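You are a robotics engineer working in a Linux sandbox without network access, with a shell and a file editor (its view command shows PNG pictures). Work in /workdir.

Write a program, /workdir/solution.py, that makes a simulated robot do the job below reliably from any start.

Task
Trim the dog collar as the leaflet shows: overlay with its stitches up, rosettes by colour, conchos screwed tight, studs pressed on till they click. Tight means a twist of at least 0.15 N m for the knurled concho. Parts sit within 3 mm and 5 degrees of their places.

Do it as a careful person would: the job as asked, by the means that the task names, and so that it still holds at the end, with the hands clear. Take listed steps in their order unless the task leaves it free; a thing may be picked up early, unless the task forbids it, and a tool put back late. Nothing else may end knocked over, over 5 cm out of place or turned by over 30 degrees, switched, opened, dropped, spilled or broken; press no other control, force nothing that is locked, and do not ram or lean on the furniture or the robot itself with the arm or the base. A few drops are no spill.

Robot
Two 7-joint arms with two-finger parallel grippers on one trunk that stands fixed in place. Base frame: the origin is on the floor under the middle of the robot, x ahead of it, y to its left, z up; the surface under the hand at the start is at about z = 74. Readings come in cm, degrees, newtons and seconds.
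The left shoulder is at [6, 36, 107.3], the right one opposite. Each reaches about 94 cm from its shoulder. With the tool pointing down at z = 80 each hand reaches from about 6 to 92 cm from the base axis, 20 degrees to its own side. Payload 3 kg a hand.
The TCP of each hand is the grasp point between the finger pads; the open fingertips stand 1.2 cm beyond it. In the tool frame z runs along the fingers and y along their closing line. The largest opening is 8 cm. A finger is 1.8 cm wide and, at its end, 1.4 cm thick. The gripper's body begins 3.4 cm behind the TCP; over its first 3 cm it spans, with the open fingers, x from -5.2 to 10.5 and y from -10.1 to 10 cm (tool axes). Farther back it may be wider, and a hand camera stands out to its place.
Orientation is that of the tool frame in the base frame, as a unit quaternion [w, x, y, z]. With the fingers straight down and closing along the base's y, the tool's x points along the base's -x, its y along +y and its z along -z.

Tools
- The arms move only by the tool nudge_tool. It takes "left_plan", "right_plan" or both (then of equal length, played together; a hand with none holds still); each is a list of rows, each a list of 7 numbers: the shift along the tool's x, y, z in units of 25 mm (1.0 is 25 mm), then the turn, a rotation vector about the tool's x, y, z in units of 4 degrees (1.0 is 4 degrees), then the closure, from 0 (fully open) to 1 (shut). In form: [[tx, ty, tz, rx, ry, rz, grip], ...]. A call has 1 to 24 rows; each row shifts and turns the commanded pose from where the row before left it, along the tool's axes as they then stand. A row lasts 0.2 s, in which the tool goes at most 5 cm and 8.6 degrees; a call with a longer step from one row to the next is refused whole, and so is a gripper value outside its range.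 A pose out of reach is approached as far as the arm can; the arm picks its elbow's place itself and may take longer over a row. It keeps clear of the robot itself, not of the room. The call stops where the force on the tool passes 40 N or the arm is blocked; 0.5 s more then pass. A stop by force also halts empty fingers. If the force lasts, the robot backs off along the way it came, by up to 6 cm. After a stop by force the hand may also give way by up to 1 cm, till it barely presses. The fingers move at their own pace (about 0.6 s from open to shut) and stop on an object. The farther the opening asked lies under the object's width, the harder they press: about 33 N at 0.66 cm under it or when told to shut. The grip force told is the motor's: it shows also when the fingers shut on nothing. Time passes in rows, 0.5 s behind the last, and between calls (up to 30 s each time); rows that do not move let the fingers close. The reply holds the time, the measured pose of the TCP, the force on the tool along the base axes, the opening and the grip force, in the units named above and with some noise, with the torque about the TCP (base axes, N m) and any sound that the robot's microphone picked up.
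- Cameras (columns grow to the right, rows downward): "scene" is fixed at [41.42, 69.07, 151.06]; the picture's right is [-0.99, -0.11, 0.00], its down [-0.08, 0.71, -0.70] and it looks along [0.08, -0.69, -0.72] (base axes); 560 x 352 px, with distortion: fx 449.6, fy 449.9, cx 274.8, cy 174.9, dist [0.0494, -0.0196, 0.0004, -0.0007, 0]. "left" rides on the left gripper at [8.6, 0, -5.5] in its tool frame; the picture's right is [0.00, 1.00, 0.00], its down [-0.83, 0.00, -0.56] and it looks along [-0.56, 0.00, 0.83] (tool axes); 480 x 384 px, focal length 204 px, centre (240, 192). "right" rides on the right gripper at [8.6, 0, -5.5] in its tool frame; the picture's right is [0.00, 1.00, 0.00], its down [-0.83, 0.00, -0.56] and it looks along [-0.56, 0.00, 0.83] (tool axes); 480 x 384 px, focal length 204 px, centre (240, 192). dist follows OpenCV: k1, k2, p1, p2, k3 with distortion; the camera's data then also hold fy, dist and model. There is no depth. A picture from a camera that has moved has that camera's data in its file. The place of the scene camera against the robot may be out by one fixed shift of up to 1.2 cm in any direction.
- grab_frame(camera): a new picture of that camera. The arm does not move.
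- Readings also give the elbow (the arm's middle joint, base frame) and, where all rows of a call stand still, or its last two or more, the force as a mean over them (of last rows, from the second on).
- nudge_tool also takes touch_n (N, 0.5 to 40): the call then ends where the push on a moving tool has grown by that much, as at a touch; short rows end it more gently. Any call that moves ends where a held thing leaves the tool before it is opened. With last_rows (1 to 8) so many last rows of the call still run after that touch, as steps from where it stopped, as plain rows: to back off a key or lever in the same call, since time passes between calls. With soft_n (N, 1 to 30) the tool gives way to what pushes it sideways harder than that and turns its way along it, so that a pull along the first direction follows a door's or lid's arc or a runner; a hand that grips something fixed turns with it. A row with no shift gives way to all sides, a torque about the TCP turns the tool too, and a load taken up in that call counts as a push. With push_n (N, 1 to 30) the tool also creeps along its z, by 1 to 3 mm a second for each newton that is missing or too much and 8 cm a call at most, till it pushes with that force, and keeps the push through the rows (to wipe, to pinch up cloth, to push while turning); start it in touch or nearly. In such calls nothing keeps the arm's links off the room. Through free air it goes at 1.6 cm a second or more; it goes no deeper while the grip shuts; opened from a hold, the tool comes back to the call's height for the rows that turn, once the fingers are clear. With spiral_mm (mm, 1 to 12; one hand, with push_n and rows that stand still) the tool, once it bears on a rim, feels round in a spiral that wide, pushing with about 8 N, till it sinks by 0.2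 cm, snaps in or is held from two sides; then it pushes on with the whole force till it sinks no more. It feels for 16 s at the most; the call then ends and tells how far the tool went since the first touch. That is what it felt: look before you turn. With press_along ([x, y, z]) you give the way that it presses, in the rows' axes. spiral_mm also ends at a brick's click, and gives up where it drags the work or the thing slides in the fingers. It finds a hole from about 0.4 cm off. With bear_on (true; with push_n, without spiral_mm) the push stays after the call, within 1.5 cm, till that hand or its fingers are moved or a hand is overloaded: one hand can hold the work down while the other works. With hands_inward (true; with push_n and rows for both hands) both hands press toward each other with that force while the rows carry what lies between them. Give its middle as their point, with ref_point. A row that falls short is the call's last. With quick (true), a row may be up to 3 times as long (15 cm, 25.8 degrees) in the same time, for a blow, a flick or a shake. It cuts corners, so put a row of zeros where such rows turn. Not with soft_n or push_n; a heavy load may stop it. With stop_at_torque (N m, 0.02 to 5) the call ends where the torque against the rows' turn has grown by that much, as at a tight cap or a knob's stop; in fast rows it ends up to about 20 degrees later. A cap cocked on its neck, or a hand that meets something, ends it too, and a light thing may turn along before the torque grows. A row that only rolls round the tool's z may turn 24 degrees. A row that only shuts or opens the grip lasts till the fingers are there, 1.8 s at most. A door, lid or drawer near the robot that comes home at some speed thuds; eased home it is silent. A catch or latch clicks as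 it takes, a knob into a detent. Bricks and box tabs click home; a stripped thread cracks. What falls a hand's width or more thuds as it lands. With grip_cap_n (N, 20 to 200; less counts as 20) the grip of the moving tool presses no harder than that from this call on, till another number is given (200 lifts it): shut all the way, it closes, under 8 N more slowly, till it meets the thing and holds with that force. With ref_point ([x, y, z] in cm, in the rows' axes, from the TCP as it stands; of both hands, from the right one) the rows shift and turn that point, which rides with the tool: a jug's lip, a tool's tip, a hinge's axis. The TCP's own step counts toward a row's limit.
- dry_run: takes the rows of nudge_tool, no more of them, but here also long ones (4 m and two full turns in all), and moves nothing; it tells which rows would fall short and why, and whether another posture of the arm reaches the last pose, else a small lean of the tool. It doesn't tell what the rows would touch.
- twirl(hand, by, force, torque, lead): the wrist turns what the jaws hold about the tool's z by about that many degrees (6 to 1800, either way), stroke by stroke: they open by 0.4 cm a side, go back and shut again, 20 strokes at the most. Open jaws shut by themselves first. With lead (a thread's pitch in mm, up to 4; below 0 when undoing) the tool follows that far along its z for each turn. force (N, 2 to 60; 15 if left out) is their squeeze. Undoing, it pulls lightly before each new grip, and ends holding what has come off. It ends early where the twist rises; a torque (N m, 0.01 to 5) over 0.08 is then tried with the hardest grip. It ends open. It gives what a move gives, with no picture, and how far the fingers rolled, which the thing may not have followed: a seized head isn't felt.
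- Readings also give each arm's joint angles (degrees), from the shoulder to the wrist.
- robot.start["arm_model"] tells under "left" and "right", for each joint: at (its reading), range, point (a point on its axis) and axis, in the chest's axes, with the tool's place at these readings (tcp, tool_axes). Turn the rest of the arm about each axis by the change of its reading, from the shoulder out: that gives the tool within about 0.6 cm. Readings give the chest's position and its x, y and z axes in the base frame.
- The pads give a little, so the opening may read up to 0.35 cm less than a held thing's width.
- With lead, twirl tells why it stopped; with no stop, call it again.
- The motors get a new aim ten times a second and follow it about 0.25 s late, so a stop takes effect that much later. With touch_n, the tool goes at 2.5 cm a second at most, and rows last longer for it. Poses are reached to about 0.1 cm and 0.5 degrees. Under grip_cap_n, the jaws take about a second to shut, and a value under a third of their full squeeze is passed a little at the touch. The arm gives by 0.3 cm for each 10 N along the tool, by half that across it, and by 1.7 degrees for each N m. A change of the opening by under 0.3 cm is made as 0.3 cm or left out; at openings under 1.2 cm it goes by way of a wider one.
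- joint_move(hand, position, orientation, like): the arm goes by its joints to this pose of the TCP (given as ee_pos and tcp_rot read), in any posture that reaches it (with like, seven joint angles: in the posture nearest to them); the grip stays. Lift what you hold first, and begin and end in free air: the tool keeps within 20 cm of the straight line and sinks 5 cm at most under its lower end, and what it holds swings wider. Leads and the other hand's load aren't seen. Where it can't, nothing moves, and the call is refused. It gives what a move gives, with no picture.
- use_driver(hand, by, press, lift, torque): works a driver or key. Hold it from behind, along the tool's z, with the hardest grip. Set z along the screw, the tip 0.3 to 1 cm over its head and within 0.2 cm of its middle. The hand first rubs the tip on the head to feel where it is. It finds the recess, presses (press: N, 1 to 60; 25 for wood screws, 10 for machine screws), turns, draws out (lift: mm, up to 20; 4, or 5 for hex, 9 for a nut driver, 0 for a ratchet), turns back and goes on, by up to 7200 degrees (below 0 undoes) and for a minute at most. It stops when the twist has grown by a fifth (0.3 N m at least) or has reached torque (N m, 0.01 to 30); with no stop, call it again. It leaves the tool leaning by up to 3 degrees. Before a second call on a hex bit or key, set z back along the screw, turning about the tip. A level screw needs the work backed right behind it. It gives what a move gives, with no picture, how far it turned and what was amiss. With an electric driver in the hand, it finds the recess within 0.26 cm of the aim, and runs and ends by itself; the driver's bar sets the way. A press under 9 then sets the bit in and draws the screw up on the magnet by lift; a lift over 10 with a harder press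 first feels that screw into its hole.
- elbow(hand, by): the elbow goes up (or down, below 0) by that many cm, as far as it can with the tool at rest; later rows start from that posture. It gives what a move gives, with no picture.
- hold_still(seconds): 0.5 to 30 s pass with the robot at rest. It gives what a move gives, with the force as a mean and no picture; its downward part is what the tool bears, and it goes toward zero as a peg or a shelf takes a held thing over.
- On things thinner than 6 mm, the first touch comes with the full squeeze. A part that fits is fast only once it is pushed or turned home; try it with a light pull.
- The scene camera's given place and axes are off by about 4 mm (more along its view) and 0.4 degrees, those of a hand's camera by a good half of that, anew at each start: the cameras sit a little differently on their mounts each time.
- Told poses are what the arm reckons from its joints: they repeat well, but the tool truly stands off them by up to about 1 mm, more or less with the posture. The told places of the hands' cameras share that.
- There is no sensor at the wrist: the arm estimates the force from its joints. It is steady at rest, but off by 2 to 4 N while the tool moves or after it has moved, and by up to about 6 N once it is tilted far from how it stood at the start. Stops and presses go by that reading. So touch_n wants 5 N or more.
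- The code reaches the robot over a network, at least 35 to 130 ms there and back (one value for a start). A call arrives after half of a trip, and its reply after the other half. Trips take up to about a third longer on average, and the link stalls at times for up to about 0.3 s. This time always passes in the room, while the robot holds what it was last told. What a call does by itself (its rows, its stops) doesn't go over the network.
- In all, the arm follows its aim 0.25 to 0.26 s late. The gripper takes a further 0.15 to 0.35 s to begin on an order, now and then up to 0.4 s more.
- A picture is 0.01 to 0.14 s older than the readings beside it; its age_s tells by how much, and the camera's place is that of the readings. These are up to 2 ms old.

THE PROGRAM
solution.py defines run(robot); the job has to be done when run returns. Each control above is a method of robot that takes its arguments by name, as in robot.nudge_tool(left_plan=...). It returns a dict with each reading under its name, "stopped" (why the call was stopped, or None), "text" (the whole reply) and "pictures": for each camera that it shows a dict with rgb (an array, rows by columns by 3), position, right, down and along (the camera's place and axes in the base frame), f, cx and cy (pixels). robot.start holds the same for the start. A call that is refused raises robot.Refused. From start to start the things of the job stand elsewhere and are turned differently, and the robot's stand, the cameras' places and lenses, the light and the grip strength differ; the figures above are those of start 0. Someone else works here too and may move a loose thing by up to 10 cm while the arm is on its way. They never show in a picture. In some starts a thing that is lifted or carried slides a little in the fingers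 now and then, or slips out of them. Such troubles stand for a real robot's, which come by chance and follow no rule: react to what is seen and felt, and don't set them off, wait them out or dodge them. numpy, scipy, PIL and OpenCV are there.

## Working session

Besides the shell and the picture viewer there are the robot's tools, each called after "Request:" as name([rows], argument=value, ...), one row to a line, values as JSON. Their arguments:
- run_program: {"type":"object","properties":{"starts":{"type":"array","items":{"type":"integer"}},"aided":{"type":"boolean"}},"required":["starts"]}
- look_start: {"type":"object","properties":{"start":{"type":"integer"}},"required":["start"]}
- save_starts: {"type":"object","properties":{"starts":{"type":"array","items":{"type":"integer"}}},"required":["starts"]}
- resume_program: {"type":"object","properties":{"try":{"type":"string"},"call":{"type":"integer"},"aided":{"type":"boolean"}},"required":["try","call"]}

Start 0 reads:
t: 0.0
left_ee_pos: [65.76, 22.24, 103.59]
left_tcp_rot: [0.0, 0.0, 1.0, 0.0]
left_force: [0.0, 0.0, 0.0]
left_ft_torque: [0.0, 0.0, 0.0]
left_grip_width: 8.0
left_grasp_force: 0.0
left_joint angles: [8.6, 13.0, 4.7, 106.9, -1.2, 60.2, 13.8]
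left_elbow: [20.8, 33.11, 136.19]
right_ee_pos: [55.54, -28.98, 99.86]
right_tcp_rot: [0.0, 0.0, 1.0, 0.0]
right_force: [0.0, 0.0, 0.0]
right_ft_torque: [0.0, 0.0, 0.0]
right_grip_width: 8.0
right_grasp_force: 0.1
right_joint angles: [5.3, -2.8, 2.7, 133.4, 0.2, 49.4, 7.9]
right_elbow: [12.6, -34.99, 139.29]
chest position: [0.01, 0.01, 107.28]
chest axes: [[1.0, 0.0, 0.0], [0.0, 1.0, 0.0], [0.0, 0.0, 1.0]]
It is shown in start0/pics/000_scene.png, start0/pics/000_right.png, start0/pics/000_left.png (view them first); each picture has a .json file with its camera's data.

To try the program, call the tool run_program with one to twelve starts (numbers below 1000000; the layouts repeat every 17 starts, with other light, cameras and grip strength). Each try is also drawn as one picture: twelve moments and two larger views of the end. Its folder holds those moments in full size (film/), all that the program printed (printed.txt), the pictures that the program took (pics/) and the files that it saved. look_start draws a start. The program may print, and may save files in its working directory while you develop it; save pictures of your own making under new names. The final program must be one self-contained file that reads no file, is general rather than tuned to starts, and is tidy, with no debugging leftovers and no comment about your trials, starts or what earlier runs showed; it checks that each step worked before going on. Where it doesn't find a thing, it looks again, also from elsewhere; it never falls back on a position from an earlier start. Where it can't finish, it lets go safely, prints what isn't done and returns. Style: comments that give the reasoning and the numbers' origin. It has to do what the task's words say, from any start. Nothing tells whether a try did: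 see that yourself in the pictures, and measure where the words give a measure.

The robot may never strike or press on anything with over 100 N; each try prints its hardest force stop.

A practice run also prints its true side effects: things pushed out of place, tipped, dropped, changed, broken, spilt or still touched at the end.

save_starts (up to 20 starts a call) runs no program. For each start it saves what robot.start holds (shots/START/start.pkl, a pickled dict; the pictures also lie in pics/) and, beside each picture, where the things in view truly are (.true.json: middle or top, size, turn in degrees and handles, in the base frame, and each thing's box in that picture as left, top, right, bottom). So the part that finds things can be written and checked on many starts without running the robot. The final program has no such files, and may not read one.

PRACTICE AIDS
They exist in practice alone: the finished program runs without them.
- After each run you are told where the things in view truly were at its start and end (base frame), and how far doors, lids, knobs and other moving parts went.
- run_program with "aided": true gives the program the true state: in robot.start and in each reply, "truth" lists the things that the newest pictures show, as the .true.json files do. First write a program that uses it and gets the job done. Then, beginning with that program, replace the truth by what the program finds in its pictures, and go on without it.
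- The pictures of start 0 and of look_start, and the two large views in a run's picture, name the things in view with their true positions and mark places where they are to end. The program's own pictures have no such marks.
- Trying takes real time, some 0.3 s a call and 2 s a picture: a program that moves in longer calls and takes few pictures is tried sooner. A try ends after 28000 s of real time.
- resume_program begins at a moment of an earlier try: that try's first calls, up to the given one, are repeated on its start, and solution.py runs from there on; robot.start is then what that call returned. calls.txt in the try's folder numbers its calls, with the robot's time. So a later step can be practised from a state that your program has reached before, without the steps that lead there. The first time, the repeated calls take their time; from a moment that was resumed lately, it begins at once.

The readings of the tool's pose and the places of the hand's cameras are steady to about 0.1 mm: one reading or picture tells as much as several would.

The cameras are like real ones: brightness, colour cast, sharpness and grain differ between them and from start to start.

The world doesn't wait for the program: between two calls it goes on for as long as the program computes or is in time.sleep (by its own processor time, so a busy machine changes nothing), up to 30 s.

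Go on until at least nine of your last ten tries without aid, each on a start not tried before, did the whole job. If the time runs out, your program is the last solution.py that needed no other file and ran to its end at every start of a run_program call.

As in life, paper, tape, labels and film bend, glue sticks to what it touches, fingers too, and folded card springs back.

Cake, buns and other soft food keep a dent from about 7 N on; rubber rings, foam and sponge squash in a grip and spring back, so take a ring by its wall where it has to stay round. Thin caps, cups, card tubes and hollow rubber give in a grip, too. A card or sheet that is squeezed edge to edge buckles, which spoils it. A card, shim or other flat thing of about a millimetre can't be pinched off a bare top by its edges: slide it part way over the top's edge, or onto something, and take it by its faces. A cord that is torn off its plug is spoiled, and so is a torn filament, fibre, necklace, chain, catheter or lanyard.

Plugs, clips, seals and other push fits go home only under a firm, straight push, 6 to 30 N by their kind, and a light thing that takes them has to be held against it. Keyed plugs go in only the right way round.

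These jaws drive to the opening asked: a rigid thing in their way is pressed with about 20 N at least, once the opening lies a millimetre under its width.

```bash
cd /workdir; ls -laR . | head -50; cat start0/pics/*.json; nproc; free -g; python3 -V
```

```text
.:
total 16
drwxr-xr-x  4 agent agent 4096 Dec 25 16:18 .
drwxr-xr-x 22 root  root  4096 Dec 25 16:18 ..
drwxr-xr-x  2 agent agent 4096 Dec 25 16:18 pics
drwxr-xr-x  3 agent agent 4096 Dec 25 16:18 start0

./pics:
total 8
drwxr-xr-x 2 agent agent 4096 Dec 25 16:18 .
drwxr-xr-x 4 agent agent 4096 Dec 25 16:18 ..

./start0:
total 12
drwxr-xr-x 3 agent agent 4096 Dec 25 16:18 .
drwxr-xr-x 4 agent agent 4096 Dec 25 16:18 ..
drwxr-xr-x 2 agent agent 4096 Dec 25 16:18 pics

./start0/pics:
total 920
drwxr-xr-x 2 agent agent   4096 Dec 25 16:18 .
drwxr-xr-x 3 agent agent   4096 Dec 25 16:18 ..
-rw-r--r-- 1 agent agent    194 Jan  1  1970 000_left.json
-rw-r--r-- 1 agent agent 295516 Jan  1  1970 000_left.png
-rw-r--r-- 1 agent agent    191 Jan  1  1970 000_right.json
-rw-r--r-- 1 agent agent 279733 Jan  1  1970 000_right.png
-rw-r--r-- 1 agent agent    274 Jan  1  1970 000_scene.json
-rw-r--r-- 1 agent agent 337007 Jan  1  1970 000_scene.png
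{"position": [57.27, 22.31, 109.05], "right": [-0.0005, 1.0, -0.0001], "down": [0.8269, 0.0005, 0.5625], "along": [0.5625, 0.0003, -0.8269], "f": 204.2, "cx": 240.0, "cy": 192.0, "age_s": 0.045}{"position": [46.9, -29.07, 105.33], "right": [-0.0008, 1.0, 0.0002], "down": [0.8265, 0.0004, 0.563], "along": [0.563, 0.0007, -0.8265], "f": 204.2, "cx": 240.0, "cy": 192.0, "age_s": 0.044}{"position": [41.42, 69.07, 151.06], "right": [-0.994, -0.109, 0.0], "down": [-0.0781, 0.7129, -0.6969], "along": [0.0759, -0.6928, -0.7171], "f": 449.6, "cx": 274.8, "cy": 174.9, "fy": 449.9, "dist": [0.0494, -0.0196, 0.0004, -0.0007, 0], "model": "radial", "age_s": 0.079}2
               total        used        free      shared  buff/cache   available
Mem:               3           0           3           0           0           3
Swap:              0           0           0
Python 3.13.15
```

View /workdir/start0/pics/000_scene.png

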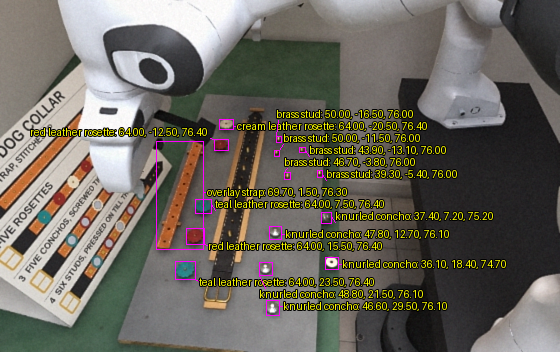

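View /workdir/start0/pics/000_right.png

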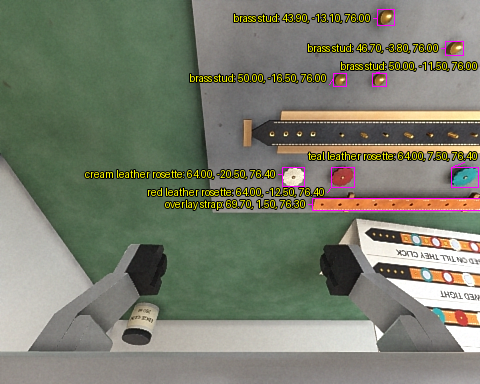

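View /workdir/start0/pics/000_left.png

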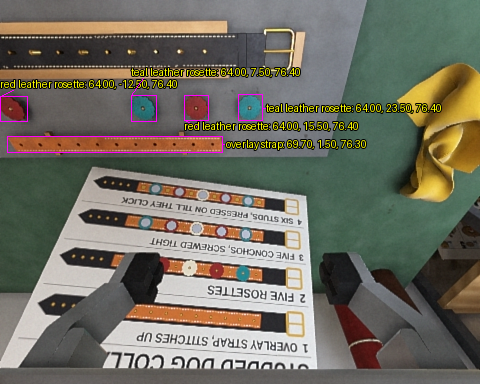

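Request:
save_starts(starts=[0,1,2,3,4,5,6,7,8,9,10,11,12,13,14,15,16])

```text
shots/0: start.pkl, pics/000_scene.true.json, pics/000_right.true.json, pics/000_left.true.json
shots/1: start.pkl, pics/000_scene.true.json, pics/000_right.true.json, pics/000_left.true.json
shots/2: start.pkl, pics/000_scene.true.json, pics/000_right.true.json, pics/000_left.true.json
shots/3: start.pkl, pics/000_scene.true.json, pics/000_right.true.json, pics/000_left.true.json
shots/4: start.pkl, pics/000_scene.true.json, pics/000_right.true.json, pics/000_left.true.json
shots/5: start.pkl, pics/000_scene.true.json, pics/000_right.true.json, pics/000_left.true.json
shots/6: start.pkl, pics/000_scene.true.json, pics/000_right.true.json, pics/000_left.true.json
shots/7: start.pkl, pics/000_scene.true.json, pics/000_right.true.json, pics/000_left.true.json
shots/8: start.pkl, pics/000_scene.true.json, pics/000_right.true.json, pics/000_left.true.json
shots/9: start.pkl, pics/000_scene.true.json, pics/000_right.true.json, pics/000_left.true.json
shots/10: start.pkl, pics/000_scene.true.json, pics/000_right.true.json, pics/000_left.true.json
shots/11: start.pkl, pics/000_scene.true.json, pics/000_right.true.json, pics/000_left.true.json
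shots/12: start.pkl, pics/000_scene.true.json, pics/000_right.true.json, pics/000_left.true.json
shots/13: start.pkl, pics/000_scene.true.json, pics/000_right.true.json, pics/000_left.true.json
shots/14: start.pkl, pics/000_scene.true.json, pics/000_right.true.json, pics/000_left.true.json
shots/15: start.pkl, pics/000_scene.true.json, pics/000_right.true.json, pics/000_left.true.json
shots/16: start.pkl, pics/000_scene.true.json, pics/000_right.true.json, pics/000_left.true.json
```

```bash
cd /workdir; ls -R shots/0; cat shots/0/pics/000_scene.true.json; echo; cat shots/0/pics/000_left.true.json; python3 -c "
import pickle
d=pickle.load(open('shots/0/start.pkl','rb'))
for k,v in d.items():
    if k=='pictures':
        for c,p in v.items(): print(c,{a:(b if a!='rgb' else b.shape) for a,b in p.items()})
    else: print(k,repr(v))
"; pip list 2>/dev/null
```

```text
shots/0:
pics
start.pkl

shots/0/pics:
000_left.json
000_left.png
000_left.true.json
000_right.json
000_right.png
000_right.true.json
000_scene.json
000_scene.png
000_scene.true.json
{"time_s": 0.0, "things": [{"name": "overlay strap", "centre": [69.7, 1.5, 76.3], "size": [35.0, 2.6, 0.3], "yaw": -90.0, "tilt": 0, "foot_top_z": [76.2, 76.5], "box": [156, 141, 203, 249]}, {"name": "teal leather rosette", "centre": [64.0, 23.5, 76.4], "size": [3.6, 3.6, 0.4], "yaw": -90.0, "tilt": 0, "foot_top_z": [76.2, 76.6], "box": [175, 261, 195, 279]}, {"name": "red leather rosette", "centre": [64.0, -12.5, 76.4], "size": [3.6, 3.6, 0.4], "yaw": -90.0, "tilt": 0, "foot_top_z": [76.2, 76.6], "box": [214, 139, 228, 150]}, {"name": "cream leather rosette", "centre": [64.0, -20.5, 76.4], "size": [3.6, 3.6, 0.4], "yaw": -90.0, "tilt": 0, "foot_top_z": [76.2, 76.6], "box": [219, 119, 233, 129]}, {"name": "red leather rosette",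 "centre": [64.0, 15.5, 76.4], "size": [3.6, 3.6, 0.4], "yaw": -90.0, "tilt": 0, "foot_top_z": [76.2, 76.6], "box": [186, 228, 204, 244]}, {"name": "teal leather rosette", "centre": [64.0, 7.5, 76.4], "size": [3.6, 3.6, 0.4], "yaw": -90.0, "tilt": 0, "foot_top_z": [76.2, 76.6], "box": [195, 199, 211, 213]}, {"name": "knurled concho", "centre": [46.6, 29.5, 76.1], "size": [2.4, 2.4, 1.3], "yaw": 13.0, "tilt": 0, "foot_top_z": [75.4, 76.7], "box": [266, 300, 279, 315]}, {"name": "knurled concho", "centre": [48.8, 21.5, 76.1], "size": [2.4, 2.4, 1.3], "yaw": -82.0, "tilt": 0, "foot_top_z": [75.4, 76.7], "box": [259, 262, 272, 275]}, {"name": "knurled concho", "centre": [47.8, 12.7, 76.1], "size": [2.4, 2.4, 1.3], "yaw": 148.0, "tilt": 0, "foot_top_z": [75.4, 76.7], "box": [269, 226, 281, 239]}, {"name": "knurled concho", "centre": [36.1, 18.4, 74.7], "size": [2.4, 2.4, 1.3], "yaw": 6.0, "tilt": 180, "foot_top_z": [74.0, 75.3], "box": [325, 257, 338, 269]}, {"name": "knurled concho", "centre": [37.4, 7.2, 75.2], "size": [2.4, 2.4, 1.3], "yaw": -47.0, "tilt": 45, "foot_top_z": [73.6, 76.9], "box": [321, 212, 331, 223]}, {"name": "brass stud", "centre": [46.7, -3.8, 76.0], "size": [1.3, 1.3, 1.2], "yaw": -57.0, "tilt": 0, "foot_top_z": [75.4, 76.6], "box": [284, 172, 290, 179]}, {"name": "brass stud", "centre": [50.0, -11.5, 76.0], "size": [1.3, 1.3, 1.2], "yaw": 90.0, "tilt": 0, "foot_top_z": [75.4, 76.6], "box": [274, 150, 279, 156]}, {"name": "brass stud", "centre": [50.0, -16.5, 76.0], "size": [1.3, 1.3, 1.2], "yaw": 90.0, "tilt": 0, "foot_top_z": [75.4, 76.6], "box": [276, 136, 281, 142]}, {"name": "brass stud", "centre": [39.3, -5.4, 76.0], "size": [1.3, 1.3, 1.2], "yaw": 14.0, "tilt": 0, "foot_top_z": [75.4, 76.6], "box": [317, 170, 322, 177]}, {"name": "brass stud", "centre":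 [43.9, -13.1, 76.0], "size": [1.3, 1.3, 1.2], "yaw": 75.0, "tilt": 0, "foot_top_z": [75.4, 76.6], "box": [299, 147, 305, 152]}]}
{"time_s": 0.0, "things": [{"name": "overlay strap", "centre": [69.7, 1.5, 76.3], "size": [35.0, 2.6, 0.3], "yaw": -90.0, "tilt": 0, "foot_top_z": [76.2, 76.5], "box": [7, 136, 222, 152]}, {"name": "teal leather rosette", "centre": [64.0, 23.5, 76.4], "size": [3.6, 3.6, 0.4], "yaw": -90.0, "tilt": 0, "foot_top_z": [76.2, 76.6], "box": [238, 94, 262, 120]}, {"name": "red leather rosette", "centre": [64.0, -12.5, 76.4], "size": [3.6, 3.6, 0.4], "yaw": -90.0, "tilt": 0, "foot_top_z": [76.2, 76.6], "box": [0, 96, 27, 121]}, {"name": "cream leather rosette", "centre": [64.0, -20.5, 76.4], "size": [3.6, 3.6, 0.4], "yaw": -90.0, "tilt": 0, "foot_top_z": [76.2, 76.6]}, {"name": "red leather rosette", "centre": [64.0, 15.5, 76.4], "size": [3.6, 3.6, 0.4], "yaw": -90.0, "tilt": 0, "foot_top_z": [76.2, 76.6], "box": [184, 95, 208, 120]}, {"name": "teal leather rosette", "centre": [64.0, 7.5, 76.4], "size": [3.6, 3.6, 0.4], "yaw": -90.0, "tilt": 0, "foot_top_z": [76.2, 76.6], "box": [131, 95, 156, 121]}, {"name": "knurled concho", "centre": [46.6, 29.5, 76.1], "size": [2.4, 2.4, 1.3], "yaw": 13.0, "tilt": 0, "foot_top_z": [75.4, 76.7]}, {"name": "knurled concho", "centre": [48.8, 21.5, 76.1], "size": [2.4, 2.4, 1.3], "yaw": -82.0, "tilt": 0, "foot_top_z": [75.4, 76.7]}, {"name": "knurled concho", "centre": [47.8, 12.7, 76.1], "size": [2.4, 2.4, 1.3], "yaw": 148.0, "tilt": 0, "foot_top_z": [75.4, 76.7]}, {"name": "knurled concho", "centre": [36.1, 18.4, 74.7], "size": [2.4, 2.4, 1.3], "yaw": 6.0, "tilt": 180, "foot_top_z": [74.0, 75.3]}, {"name": "knurled concho", "centre": [37.4, 7.2, 75.2], "size": [2.4, 2.4, 1.3], "yaw": -47.0, "tilt": 45, "foot_top_z":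 [73.6, 76.9]}, {"name": "brass stud", "centre": [46.7, -3.8, 76.0], "size": [1.3, 1.3, 1.2], "yaw": -57.0, "tilt": 0, "foot_top_z": [75.4, 76.6]}, {"name": "brass stud", "centre": [50.0, -11.5, 76.0], "size": [1.3, 1.3, 1.2], "yaw": 90.0, "tilt": 0, "foot_top_z": [75.4, 76.6]}, {"name": "brass stud", "centre": [50.0, -16.5, 76.0], "size": [1.3, 1.3, 1.2], "yaw": 90.0, "tilt": 0, "foot_top_z": [75.4, 76.6]}, {"name": "brass stud", "centre": [39.3, -5.4, 76.0], "size": [1.3, 1.3, 1.2], "yaw": 14.0, "tilt": 0, "foot_top_z": [75.4, 76.6]}, {"name": "brass stud", "centre": [43.9, -13.1, 76.0], "size": [1.3, 1.3, 1.2], "yaw": 75.0, "tilt": 0, "foot_top_z": [75.4, 76.6]}]}stopped None
text 't: 0.0\nleft_ee_pos: [65.76, 22.24, 103.59]\nleft_tcp_rot: [0.0, 0.0, 1.0, 0.0]\nleft_force: [0.0, 0.0, 0.0]\nleft_ft_torque: [0.0, 0.0, 0.0]\nleft_grip_width: 8.0\nleft_grasp_force: 0.0\nleft_joint angles: [8.6, 13.0, 4.7, 106.9, -1.2, 60.2, 13.8]\nleft_elbow: [20.8, 33.11, 136.19]\nright_ee_pos: [55.54, -28.98, 99.86]\nright_tcp_rot: [0.0, 0.0, 1.0, 0.0]\nright_force: [0.0, 0.0, 0.0]\nright_ft_torque: [0.0, 0.0, 0.0]\nright_grip_width: 8.0\nright_grasp_force: 0.1\nright_joint angles: [5.3, -2.8, 2.7, 133.4, 0.2, 49.4, 7.9]\nright_elbow: [12.6, -34.99, 139.29]\nchest position: [0.01, 0.01, 107.28]\nchest axes: [[1.0, 0.0, 0.0], [0.0, 1.0, 0.0], [0.0, 0.0, 1.0]]'
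t 0.0
left_ee_pos [65.76, 22.24, 103.59]
left_tcp_rot [0.0, 0.0, 1.0, 0.0]
left_force [0.0, 0.0, 0.0]
left_ft_torque [0.0, 0.0, 0.0]
left_grip_width 8.0
left_grasp_force 0.0
left_joint angles [8.6, 13.0, 4.7, 106.9, -1.2, 60.2, 13.8]
left_elbow [20.8, 33.11, 136.19]
right_ee_pos [55.54, -28.98, 99.86]
right_tcp_rot [0.0, 0.0, 1.0, 0.0]
right_force [0.0, 0.0, 0.0]
right_ft_torque [0.0, 0.0, 0.0]
right_grip_width 8.0
right_grasp_force 0.1
right_joint angles [5.3, -2.8, 2.7, 133.4, 0.2, 49.4, 7.9]
right_elbow [12.6, -34.99, 139.29]
chest position [0.01, 0.01, 107.28]
chest axes [[1.0, 0.0, 0.0], [0.0, 1.0, 0.0], [0.0, 0.0, 1.0]]
scene {'position': array([ 41.42,  69.07, 151.06]), 'right': array([-0.994, -0.109,  0.   ]), 'down': array([-0.0781,  0.7129, -0.6969]), 'along': array([ 0.0759, -0.6928, -0.7171]), 'f': 449.6, 'cx': 274.8, 'cy': 174.9, 'fy': 449.9, 'dist': array([ 0.0494, -0.0196,  0.0004, -0.0007,  0.    ]), 'model': 'radial', 'age_s': 0.079, 'rgb': (352, 560, 3)}
right {'position': array([ 46.9 , -29.07, 105.33]), 'right': array([-8.e-04,  1.e+00,  2.e-04]), 'down': array([8.265e-01, 4.000e-04, 5.630e-01]), 'along': array([ 5.630e-01,  7.000e-04, -8.265e-01]), 'f': 204.2, 'cx': 240.0, 'cy': 192.0, 'age_s': 0.044, 'rgb': (384, 480, 3)}
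left {'position': array([ 57.27,  22.31, 109.05]), 'right': array([-5.e-04,  1.e+00, -1.e-04]), 'down': array([8.269e-01, 5.000e-04, 5.625e-01]), 'along': array([ 5.625e-01,  3.000e-04, -8.269e-01]), 'f': 204.2, 'cx': 240.0, 'cy': 192.0, 'age_s': 0.045, 'rgb': (384, 480, 3)}
arm_model {'left': {'at': [8.57, 12.97, 4.72, 106.92, -1.22, 60.19, 13.79], 'range': [[-164.0, 164.0], [-99.0, 99.0], [-164.0, 164.0], [6.0, 174.0], [-164.0, 164.0], [-33.0, 179.0], [-209.0, 119.0]], 'point': [[6.0, 36.0, 0.0], [6.0, 36.0, 0.0], [13.01, 34.94, 30.79], [20.83, 33.08, 28.95], [57.21, 24.34, 17.0], [57.21, 24.34, 17.0], [65.75, 22.24, 6.29]], 'axis': [[0.0, 0.0, -1.0], [0.149, 0.9888, 0.0], [-0.2219, 0.0334, -0.9745], [0.2278, 0.9735, -0.0185], [-0.8425, 0.2066, 0.4976], [0.2382, 0.9712, 0.0], [0.0004, -0.0001, 1.0]], 'slides': [False, False, False, False, False, False, False], 'tcp': [65.75, 22.24, -3.71], 'tool_axes': [[-1.0, -0.0001, 0.0004], [-0.0001, 1.0, 0.0001], [-0.0004, 0.0001, -1.0]]}, 'right': {'at': [5.28, -2.81, 2.74, 133.36, 0.18, 49.43, 7.89], 'range': [[-164.0, 164.0], [-99.0, 99.0], [-164.0, 164.0], [6.0, 174.0], [-164.0, 164.0], [-33.0, 179.0], [-209.0, 119.0]], 'point': [[6.0, -36.0, 0.0], [6.0, -36.0, 0.0], [4.46, -36.14, 31.56], [12.62, -34.99, 31.97], [46.83, -30.22, 13.27], [46.83, -30.22, 13.27], [55.55, -29.01, 2.57]], 'axis': [[0.0, 0.0, 1.0], [-0.0921, 0.9958, 0.0], [-0.0488, -0.0045, 0.9988], [-0.1395, 0.9902, -0.0023], [0.7526, 0.1045, -0.6501], [-0.1375, 0.9905, 0.0001], [0.0003, 0.0001, -1.0]], 'slides': [False, False, False, False, False, False, False], 'tcp': [55.55, -29.0, -7.43], 'tool_axes': [[-1.0, -0.0003, -0.0003], [-0.0003, 1.0, 0.0001], [0.0003, 0.0001, -1.0]]}}
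```

```bash
cd /workdir; mkdir -p view; cat > mont.py <<'E'
import sys,cv2,numpy as np
def mont(files,out,cols,scale=1.0,labels=None):
    ims=[cv2.imread(f) if isinstance(f,str) else f for f in files]
    ims=[cv2.resize(i,None,fx=scale,fy=scale,interpolation=cv2.INTER_CUBIC) for i in ims]
    h=max(i.shape[0] for i in ims);w=max(i.shape[1] for i in ims)
    rows=(len(ims)+cols-1)//cols
    M=np.zeros((rows*h,cols*w,3),np.uint8)
    for k,i in enumerate(ims):
        if labels: cv2.putText(i,str(labels[k]),(4,16),0,0.55,(0,255,255),2)
        M[k//cols*h:k//cols*h+i.shape[0],k%cols*w:k%cols*w+i.shape[1]]=i
    cv2.imwrite(out,M)
if __name__=='__main__':
    mont(sys.argv[4:],sys.argv[1],int(sys.argv[2]),float(sys.argv[3]),labels=[f.split('/')[-1] for f in sys.argv[4:]])
E
python3 -c "
from mont import *
mont([f'shots/{i}/pics/000_scene.png' for i in range(9)],'view/a.png',3,1,list(range(9)))
mont([f'shots/{i}/pics/000_scene.png' for i in range(9,17)],'view/b.png',3,1,list(range(9,17)))
mont([f'shots/0/pics/000_left.png'],'view/c.png',1,3)
"
python3 - <<'E'
import json
for i in range(17):
    d={}
    seen=[]
    for c in ['scene','left','right']:
        for t in json.load(open(f'/workdir/shots/{i}/pics/000_{c}.true.json'))['things']:
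            k=(t['name'],tuple(t['centre']))
            if k not in seen:
                seen.append(k); d.setdefault(t['name'],[]).append(t)
    print('---',i)
    for n,l in d.items():
        print(' ',n,l[0]['size'],' '.join(f"{t['centre']}y{t['yaw']:.0f}t{t['tilt']}" for t in l).replace(', ',','))
E
```

```text
--- 0
  overlay strap [35.0, 2.6, 0.3] [69.7,1.5,76.3]y-90t0
  teal leather rosette [3.6, 3.6, 0.4] [64.0,23.5,76.4]y-90t0 [64.0,7.5,76.4]y-90t0
  red leather rosette [3.6, 3.6, 0.4] [64.0,-12.5,76.4]y-90t0 [64.0,15.5,76.4]y-90t0
  cream leather rosette [3.6, 3.6, 0.4] [64.0,-20.5,76.4]y-90t0
  knurled concho [2.4, 2.4, 1.3] [46.6,29.5,76.1]y13t0 [48.8,21.5,76.1]y-82t0 [47.8,12.7,76.1]y148t0 [36.1,18.4,74.7]y6t180 [37.4,7.2,75.2]y-47t45
  brass stud [1.3, 1.3, 1.2] [46.7,-3.8,76.0]y-57t0 [50.0,-11.5,76.0]y90t0 [50.0,-16.5,76.0]y90t0 [39.3,-5.4,76.0]y14t0 [43.9,-13.1,76.0]y75t0
--- 1
  overlay strap [35.0, 2.6, 0.3] [69.7,1.5,76.3]y-90t0
  teal leather rosette [3.6, 3.6, 0.4] [64.0,23.5,76.4]y-90t0 [64.0,7.5,76.4]y-90t0
  red leather rosette [3.6, 3.6, 0.4] [64.0,-12.5,76.4]y-90t0 [64.0,15.5,76.4]y-90t0
  cream leather rosette [3.6, 3.6, 0.4] [64.0,-20.5,76.4]y-90t0
  knurled concho [2.4, 2.4, 1.3] [46.0,22.2,76.1]y-18t0 [48.8,15.8,76.1]y43t0 [49.1,6.9,76.1]y-148t0 [40.4,19.4,76.1]y-84t0 [37.4,13.4,75.3]y52t47
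  brass stud [1.3, 1.3, 1.2] [51.7,-3.7,76.0]y-87t0 [47.5,-12.1,76.0]y-59t0 [52.1,-16.7,76.0]y98t0 [41.4,-4.5,76.0]y90t0 [44.5,-11.5,76.0]y90t0
--- 2
  overlay strap [35.0, 2.6, 0.3] [74.7,-8.5,76.3]y-90t0
  teal leather rosette [3.6, 3.6, 0.4] [69.0,13.5,76.4]y-90t0 [69.0,-2.5,76.4]y-90t0
  red leather rosette [3.6, 3.6, 0.4] [69.0,-22.5,76.4]y-90t0 [69.0,5.5,76.4]y-90t0
  cream leather rosette [3.6, 3.6, 0.4] [69.0,-30.5,76.4]y-90t0
  knurled concho [2.4, 2.4, 1.3] [53.9,17.1,76.1]y-40t0 [55.1,11.0,76.1]y-128t0 [55.1,-2.5,76.1]y-40t0 [43.7,10.9,76.1]y-104t0 [48.8,-4.1,76.1]y65t0
  brass stud [1.3, 1.3, 1.2] [57.4,-17.8,76.0]y8t0 [51.6,-21.5,76.0]y67t0 [56.7,-27.1,76.0]y-159t0 [44.2,-19.7,76.0]y92t0 [40.7,-24.6,74.6]y-65t90
--- 3
  overlay strap [35.0, 2.6, 0.3] [74.7,6.5,76.3]y-90t0
  teal leather rosette [3.6, 3.6, 0.4] [69.0,28.5,76.4]y-90t0 [69.0,12.5,76.4]y-90t0
  red leather rosette [3.6, 3.6, 0.4] [69.0,-7.5,76.4]y-90t0 [69.0,20.5,76.4]y-90t0
  cream leather rosette [3.6, 3.6, 0.4] [69.0,-15.5,76.4]y-90t0
  knurled concho [2.4, 2.4, 1.3] [52.7,34.9,76.1]y119t0 [52.4,24.3,76.1]y-90t0 [51.2,11.7,76.1]y78t0 [46.4,22.1,76.1]y-123t0 [46.3,16.4,76.1]y72t0
  brass stud [1.3, 1.3, 1.2] [53.6,1.7,76.0]y80t0 [54.3,-8.5,76.0]y168t0 [55.0,-11.5,76.0]y90t0 [44.7,0.0,76.0]y-176t0 [44.7,-3.6,76.0]y100t0
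--- 4
  overlay strap [35.0, 2.6, 0.3] [79.7,-3.5,76.3]y-90t0
  teal leather rosette [3.6, 3.6, 0.4] [74.0,18.5,76.4]y-90t0 [74.0,2.5,76.4]y-90t0
  red leather rosette [3.6, 3.6, 0.4] [74.0,-17.5,76.4]y-90t0 [74.0,10.5,76.4]y-90t0
  cream leather rosette [3.6, 3.6, 0.4] [74.0,-25.5,76.4]y-90t0
  knurled concho [2.4, 2.4, 1.3] [60.0,18.5,76.1]y90t0 [60.0,12.5,76.1]y90t0 [60.3,-1.7,76.1]y6t0 [53.4,9.5,76.1]y-151t0 [57.8,5.3,76.1]y-29t0
  brass stud [1.3, 1.3, 1.2] [61.4,-13.0,76.0]y-103t0 [60.0,-16.5,76.0]y90t0 [60.3,-20.2,76.0]y-169t0 [56.5,-13.9,76.0]y-92t0 [55.7,-18.2,76.0]y-2t0
--- 5
  overlay strap [35.0, 2.6, 0.3] [64.7,1.5,76.3]y-90t0
  teal leather rosette [3.6, 3.6, 0.4] [59.0,23.5,76.4]y-90t0 [59.0,7.5,76.4]y-90t0
  red leather rosette [3.6, 3.6, 0.4] [59.0,-12.5,76.4]y-90t0 [59.0,15.5,76.4]y-90t0
  cream leather rosette [3.6, 3.6, 0.4] [59.0,-20.5,76.4]y-90t0
  knurled concho [2.4, 2.4, 1.3] [45.7,31.0,76.1]y-113t0 [41.5,16.6,76.1]y86t0 [46.3,11.5,76.1]y54t0 [32.5,17.9,75.2]y81t53 [34.9,12.1,76.1]y78t0
  brass stud [1.3, 1.3, 1.2] [45.0,-6.5,76.0]y90t0 [43.4,-11.3,76.0]y9t0 [45.0,-16.5,76.0]y90t0
  dog collar [56.8, 4.9, 1.8] [52.0,0.9,76.3]y-90t0
  collar board [72.0, 34.0, 2.7] [50.5,1.5,75.3]y-90t0
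--- 6
  overlay strap [35.0, 2.6, 0.3] [64.7,-3.5,76.3]y-90t0
  teal leather rosette [3.6, 3.6, 0.4] [59.0,18.5,76.4]y-90t0 [59.0,2.5,76.4]y-90t0
  red leather rosette [3.6, 3.6, 0.4] [59.0,-17.5,76.4]y-90t0 [59.0,10.5,76.4]y-90t0
  cream leather rosette [3.6, 3.6, 0.4] [59.0,-25.5,76.4]y-90t0
  knurled concho [2.4, 2.4, 1.3] [44.3,24.6,76.1]y93t0 [45.0,12.5,76.1]y90t0 [44.6,4.5,76.1]y161t0 [36.8,15.6,76.1]y36t0 [35.8,3.6,76.1]y170t0
  brass stud [1.3, 1.3, 1.2] [46.6,-13.0,76.0]y25t0 [46.7,-18.0,76.0]y-94t0 [45.0,-21.5,76.0]y90t0 [35.9,-13.6,76.0]y-54t0 [34.3,-18.5,76.0]y4t0
--- 7
  overlay strap [35.0, 2.6, 0.3] [69.7,6.5,76.3]y-90t0
  teal leather rosette [3.6, 3.6, 0.4] [64.0,28.5,76.4]y-90t0 [64.0,12.5,76.4]y-90t0
  red leather rosette [3.6, 3.6, 0.4] [64.0,-7.5,76.4]y-90t0 [64.0,20.5,76.4]y-90t0
  cream leather rosette [3.6, 3.6, 0.4] [64.0,-15.5,76.4]y-90t0
  knurled concho [2.4, 2.4, 1.3] [46.8,28.7,76.1]y11t0 [48.8,20.9,76.1]y17t0 [50.9,14.9,76.1]y104t0 [39.1,21.2,76.1]y-57t0 [43.4,13.3,76.1]y-51t0
  brass stud [1.3, 1.3, 1.2] [50.6,2.3,76.0]y-97t0 [50.0,-6.5,76.0]y90t0 [51.5,-12.2,76.0]y23t0 [37.8,0.9,74.6]y-134t0 [44.5,-6.5,76.0]y90t0
--- 8
  overlay strap [35.0, 2.6, 0.3] [69.7,-3.5,76.3]y-90t0
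  teal leather rosette [3.6, 3.6, 0.4] [64.0,18.5,76.4]y-90t0 [64.0,2.5,76.4]y-90t0
  red leather rosette [3.6, 3.6, 0.4] [64.0,-17.5,76.4]y-90t0 [64.0,10.5,76.4]y-90t0
  cream leather rosette [3.6, 3.6, 0.4] [64.0,-25.5,76.4]y-90t0
  knurled concho [2.4, 2.4, 1.3] [46.8,18.0,76.1]y-108t0 [50.0,12.5,76.1]y90t0 [46.7,-1.2,76.1]y170t0 [43.9,9.1,76.1]y-67t0 [40.7,-2.0,76.1]y58t0
  brass stud [1.3, 1.3, 1.2] [50.0,-11.5,76.0]y90t0 [47.2,-18.1,76.0]y11t0 [50.1,-20.0,76.0]y87t0 [44.5,-11.5,76.0]y90t0 [44.5,-16.5,76.0]y90t0
--- 9
  overlay strap [35.0, 2.6, 0.3] [74.7,1.5,76.3]y-90t0
  teal leather rosette [3.6, 3.6, 0.4] [69.0,23.5,76.4]y-90t0 [69.0,7.5,76.4]y-90t0
  red leather rosette [3.6, 3.6, 0.4] [69.0,-12.5,76.4]y-90t0 [69.0,15.5,76.4]y-90t0
  cream leather rosette [3.6, 3.6, 0.4] [69.0,-20.5,76.4]y-90t0
  knurled concho [2.4, 2.4, 1.3] [56.1,25.5,76.1]y87t0 [55.0,17.5,76.1]y90t0 [55.0,11.5,76.1]y90t0 [45.5,20.1,76.1]y53t0 [49.2,8.4,76.1]y-175t0
  brass stud [1.3, 1.3, 1.2] [56.5,-4.6,76.0]y143t0 [57.2,-10.2,76.0]y-175t0 [55.0,-16.5,76.0]y90t0 [49.9,-4.6,76.0]y-42t0 [49.8,-8.3,76.0]y30t0
--- 10
  overlay strap [35.0, 2.6, 0.3] [74.7,6.5,76.3]y-90t0
  teal leather rosette [3.6, 3.6, 0.4] [69.0,28.5,76.4]y-90t0 [69.0,12.5,76.4]y-90t0
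  red leather rosette [3.6, 3.6, 0.4] [69.0,-7.5,76.4]y-90t0 [69.0,20.5,76.4]y-90t0
  cream leather rosette [3.6, 3.6, 0.4] [69.0,-15.5,76.4]y-90t0
  knurled concho [2.4, 2.4, 1.3] [56.0,30.0,76.1]y-88t0 [53.3,25.4,76.1]y122t0 [54.1,8.0,76.1]y124t0 [47.4,25.3,76.1]y53t0 [50.2,12.5,76.1]y102t0
  brass stud [1.3, 1.3, 1.2] [52.7,2.7,76.0]y87t0 [55.0,-6.5,76.0]y90t0 [55.6,-10.6,76.0]y163t0 [45.0,1.8,76.0]y-21t0 [46.4,-1.2,76.0]y-30t0
--- 11
  overlay strap [35.0, 2.6, 0.3] [74.7,6.5,76.3]y-90t0
  teal leather rosette [3.6, 3.6, 0.4] [69.0,28.5,76.4]y-90t0 [69.0,12.5,76.4]y-90t0
  red leather rosette [3.6, 3.6, 0.4] [69.0,-7.5,76.4]y-90t0 [69.0,20.5,76.4]y-90t0
  cream leather rosette [3.6, 3.6, 0.4] [69.0,-15.5,76.4]y-90t0
  knurled concho [2.4, 2.4, 1.3] [55.0,28.5,76.1]y90t0 [55.0,22.5,76.1]y90t0 [55.4,14.5,76.1]y126t0 [45.7,16.3,76.1]y-9t0 [44.0,8.9,76.1]y160t0
  brass stud [1.3, 1.3, 1.2] [56.7,-3.3,76.0]y62t0 [57.4,-6.8,76.0]y144t0 [55.0,-11.5,76.0]y90t0 [43.7,-4.0,76.0]y31t0 [42.5,-7.5,74.6]y-31t0
--- 12
  overlay strap [35.0, 2.6, 0.3] [64.7,6.5,76.3]y-90t0
  teal leather rosette [3.6, 3.6, 0.4] [59.0,28.5,76.4]y-90t0 [59.0,12.5,76.4]y-90t0
  red leather rosette [3.6, 3.6, 0.4] [59.0,-7.5,76.4]y-90t0 [59.0,20.5,76.4]y-90t0
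  cream leather rosette [3.6, 3.6, 0.4] [59.0,-15.5,76.4]y-90t0
  knurled concho [2.4, 2.4, 1.3] [45.0,28.5,76.1]y90t0 [46.0,19.1,76.1]y-156t0 [44.9,13.8,76.1]y128t0 [37.0,21.0,76.1]y18t0
  brass stud [1.3, 1.3, 1.2] [45.0,-1.5,76.0]y90t0 [46.4,-8.1,76.0]y62t0 [45.0,-11.5,76.0]y90t0 [35.2,-4.8,76.0]y-62t0 [39.4,-10.0,76.0]y1t0 [42.3,-12.5,76.0]y74t0
--- 13
  overlay strap [35.0, 2.6, 0.3] [69.7,1.5,76.3]y-90t0
  teal leather rosette [3.6, 3.6, 0.4] [64.0,23.5,76.4]y-90t0 [64.0,7.5,76.4]y-90t0
  red leather rosette [3.6, 3.6, 0.4] [64.0,-12.5,76.4]y-90t0 [64.0,15.5,76.4]y-90t0
  cream leather rosette [3.6, 3.6, 0.4] [64.0,-20.5,76.4]y-90t0
  knurled concho [2.4, 2.4, 1.3] [46.9,32.2,76.1]y-41t0 [50.8,17.3,76.1]y-94t0 [48.4,9.9,76.1]y89t0 [42.1,18.1,76.1]y112t0 [42.4,11.0,76.1]y-160t0
  brass stud [1.3, 1.3, 1.2] [46.2,-9.6,76.0]y-24t0 [52.3,-13.4,76.0]y-46t0 [50.0,-16.5,76.0]y90t0 [41.6,-5.9,76.0]y-114t0 [40.6,-13.2,76.0]y167t0
--- 14
  overlay strap [35.0, 2.6, 0.3] [69.7,1.5,76.3]y-90t0
  teal leather rosette [3.6, 3.6, 0.4] [64.0,23.5,76.4]y-90t0 [64.0,7.5,76.4]y-90t0
  red leather rosette [3.6, 3.6, 0.4] [64.0,-12.5,76.4]y-90t0 [64.0,15.5,76.4]y-90t0
  cream leather rosette [3.6, 3.6, 0.4] [64.0,-20.5,76.4]y-90t0
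  knurled concho [2.4, 2.4, 1.3] [50.0,23.5,76.1]y90t0 [50.0,17.5,76.1]y90t0 [48.9,6.1,76.1]y43t0 [44.2,20.8,76.1]y56t0 [42.8,8.9,76.1]y180t0
  brass stud [1.3, 1.3, 1.2] [46.2,-1.4,76.0]y153t0 [49.2,-4.9,76.0]y-165t0 [50.0,-16.5,76.0]y90t0 [38.6,-1.5,76.0]y135t0 [37.6,-12.3,74.6]y-178t0
--- 15
  overlay strap [35.0, 2.6, 0.3] [79.7,-3.5,76.3]y-90t0
  teal leather rosette [3.6, 3.6, 0.4] [74.0,18.5,76.4]y-90t0 [74.0,2.5,76.4]y-90t0
  red leather rosette [3.6, 3.6, 0.4] [74.0,-17.5,76.4]y-90t0 [74.0,10.5,76.4]y-90t0
  cream leather rosette [3.6, 3.6, 0.4] [74.0,-25.5,76.4]y-90t0
  knurled concho [2.4, 2.4, 1.3] [61.5,19.4,76.1]y125t0 [62.1,12.3,76.1]y-180t0 [60.1,4.0,76.1]y-105t0 [51.5,12.7,76.1]y163t0 [58.3,-1.9,76.1]y31t0
  brass stud [1.3, 1.3, 1.2] [60.9,-9.7,76.0]y-81t0 [60.0,-16.5,76.0]y90t0 [60.0,-21.5,76.0]y90t0 [51.9,-7.1,76.0]y168t0 [57.1,-15.0,76.0]y-124t0
--- 16
  overlay strap [35.0, 2.6, 0.3] [59.7,1.5,76.3]y-90t0
  teal leather rosette [3.6, 3.6, 0.4] [54.0,23.5,76.4]y-90t0 [54.0,7.5,76.4]y-90t0
  red leather rosette [3.6, 3.6, 0.4] [54.0,-12.5,76.4]y-90t0 [54.0,15.5,76.4]y-90t0
  cream leather rosette [3.6, 3.6, 0.4] [54.0,-20.5,76.4]y-90t0
  knurled concho [2.4, 2.4, 1.3] [41.0,22.5,76.1]y108t0 [40.0,17.5,76.1]y90t0 [39.6,3.8,76.1]y22t0 [32.3,20.1,76.1]y73t0 [30.9,9.1,76.1]y49t0
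  brass stud [1.3, 1.3, 1.2] [42.0,-3.0,76.0]y119t0 [40.0,-11.5,76.0]y90t0 [40.0,-16.5,76.0]y90t0 [36.5,-5.0,76.0]y130t0 [36.2,-11.7,76.0]y157t0
```

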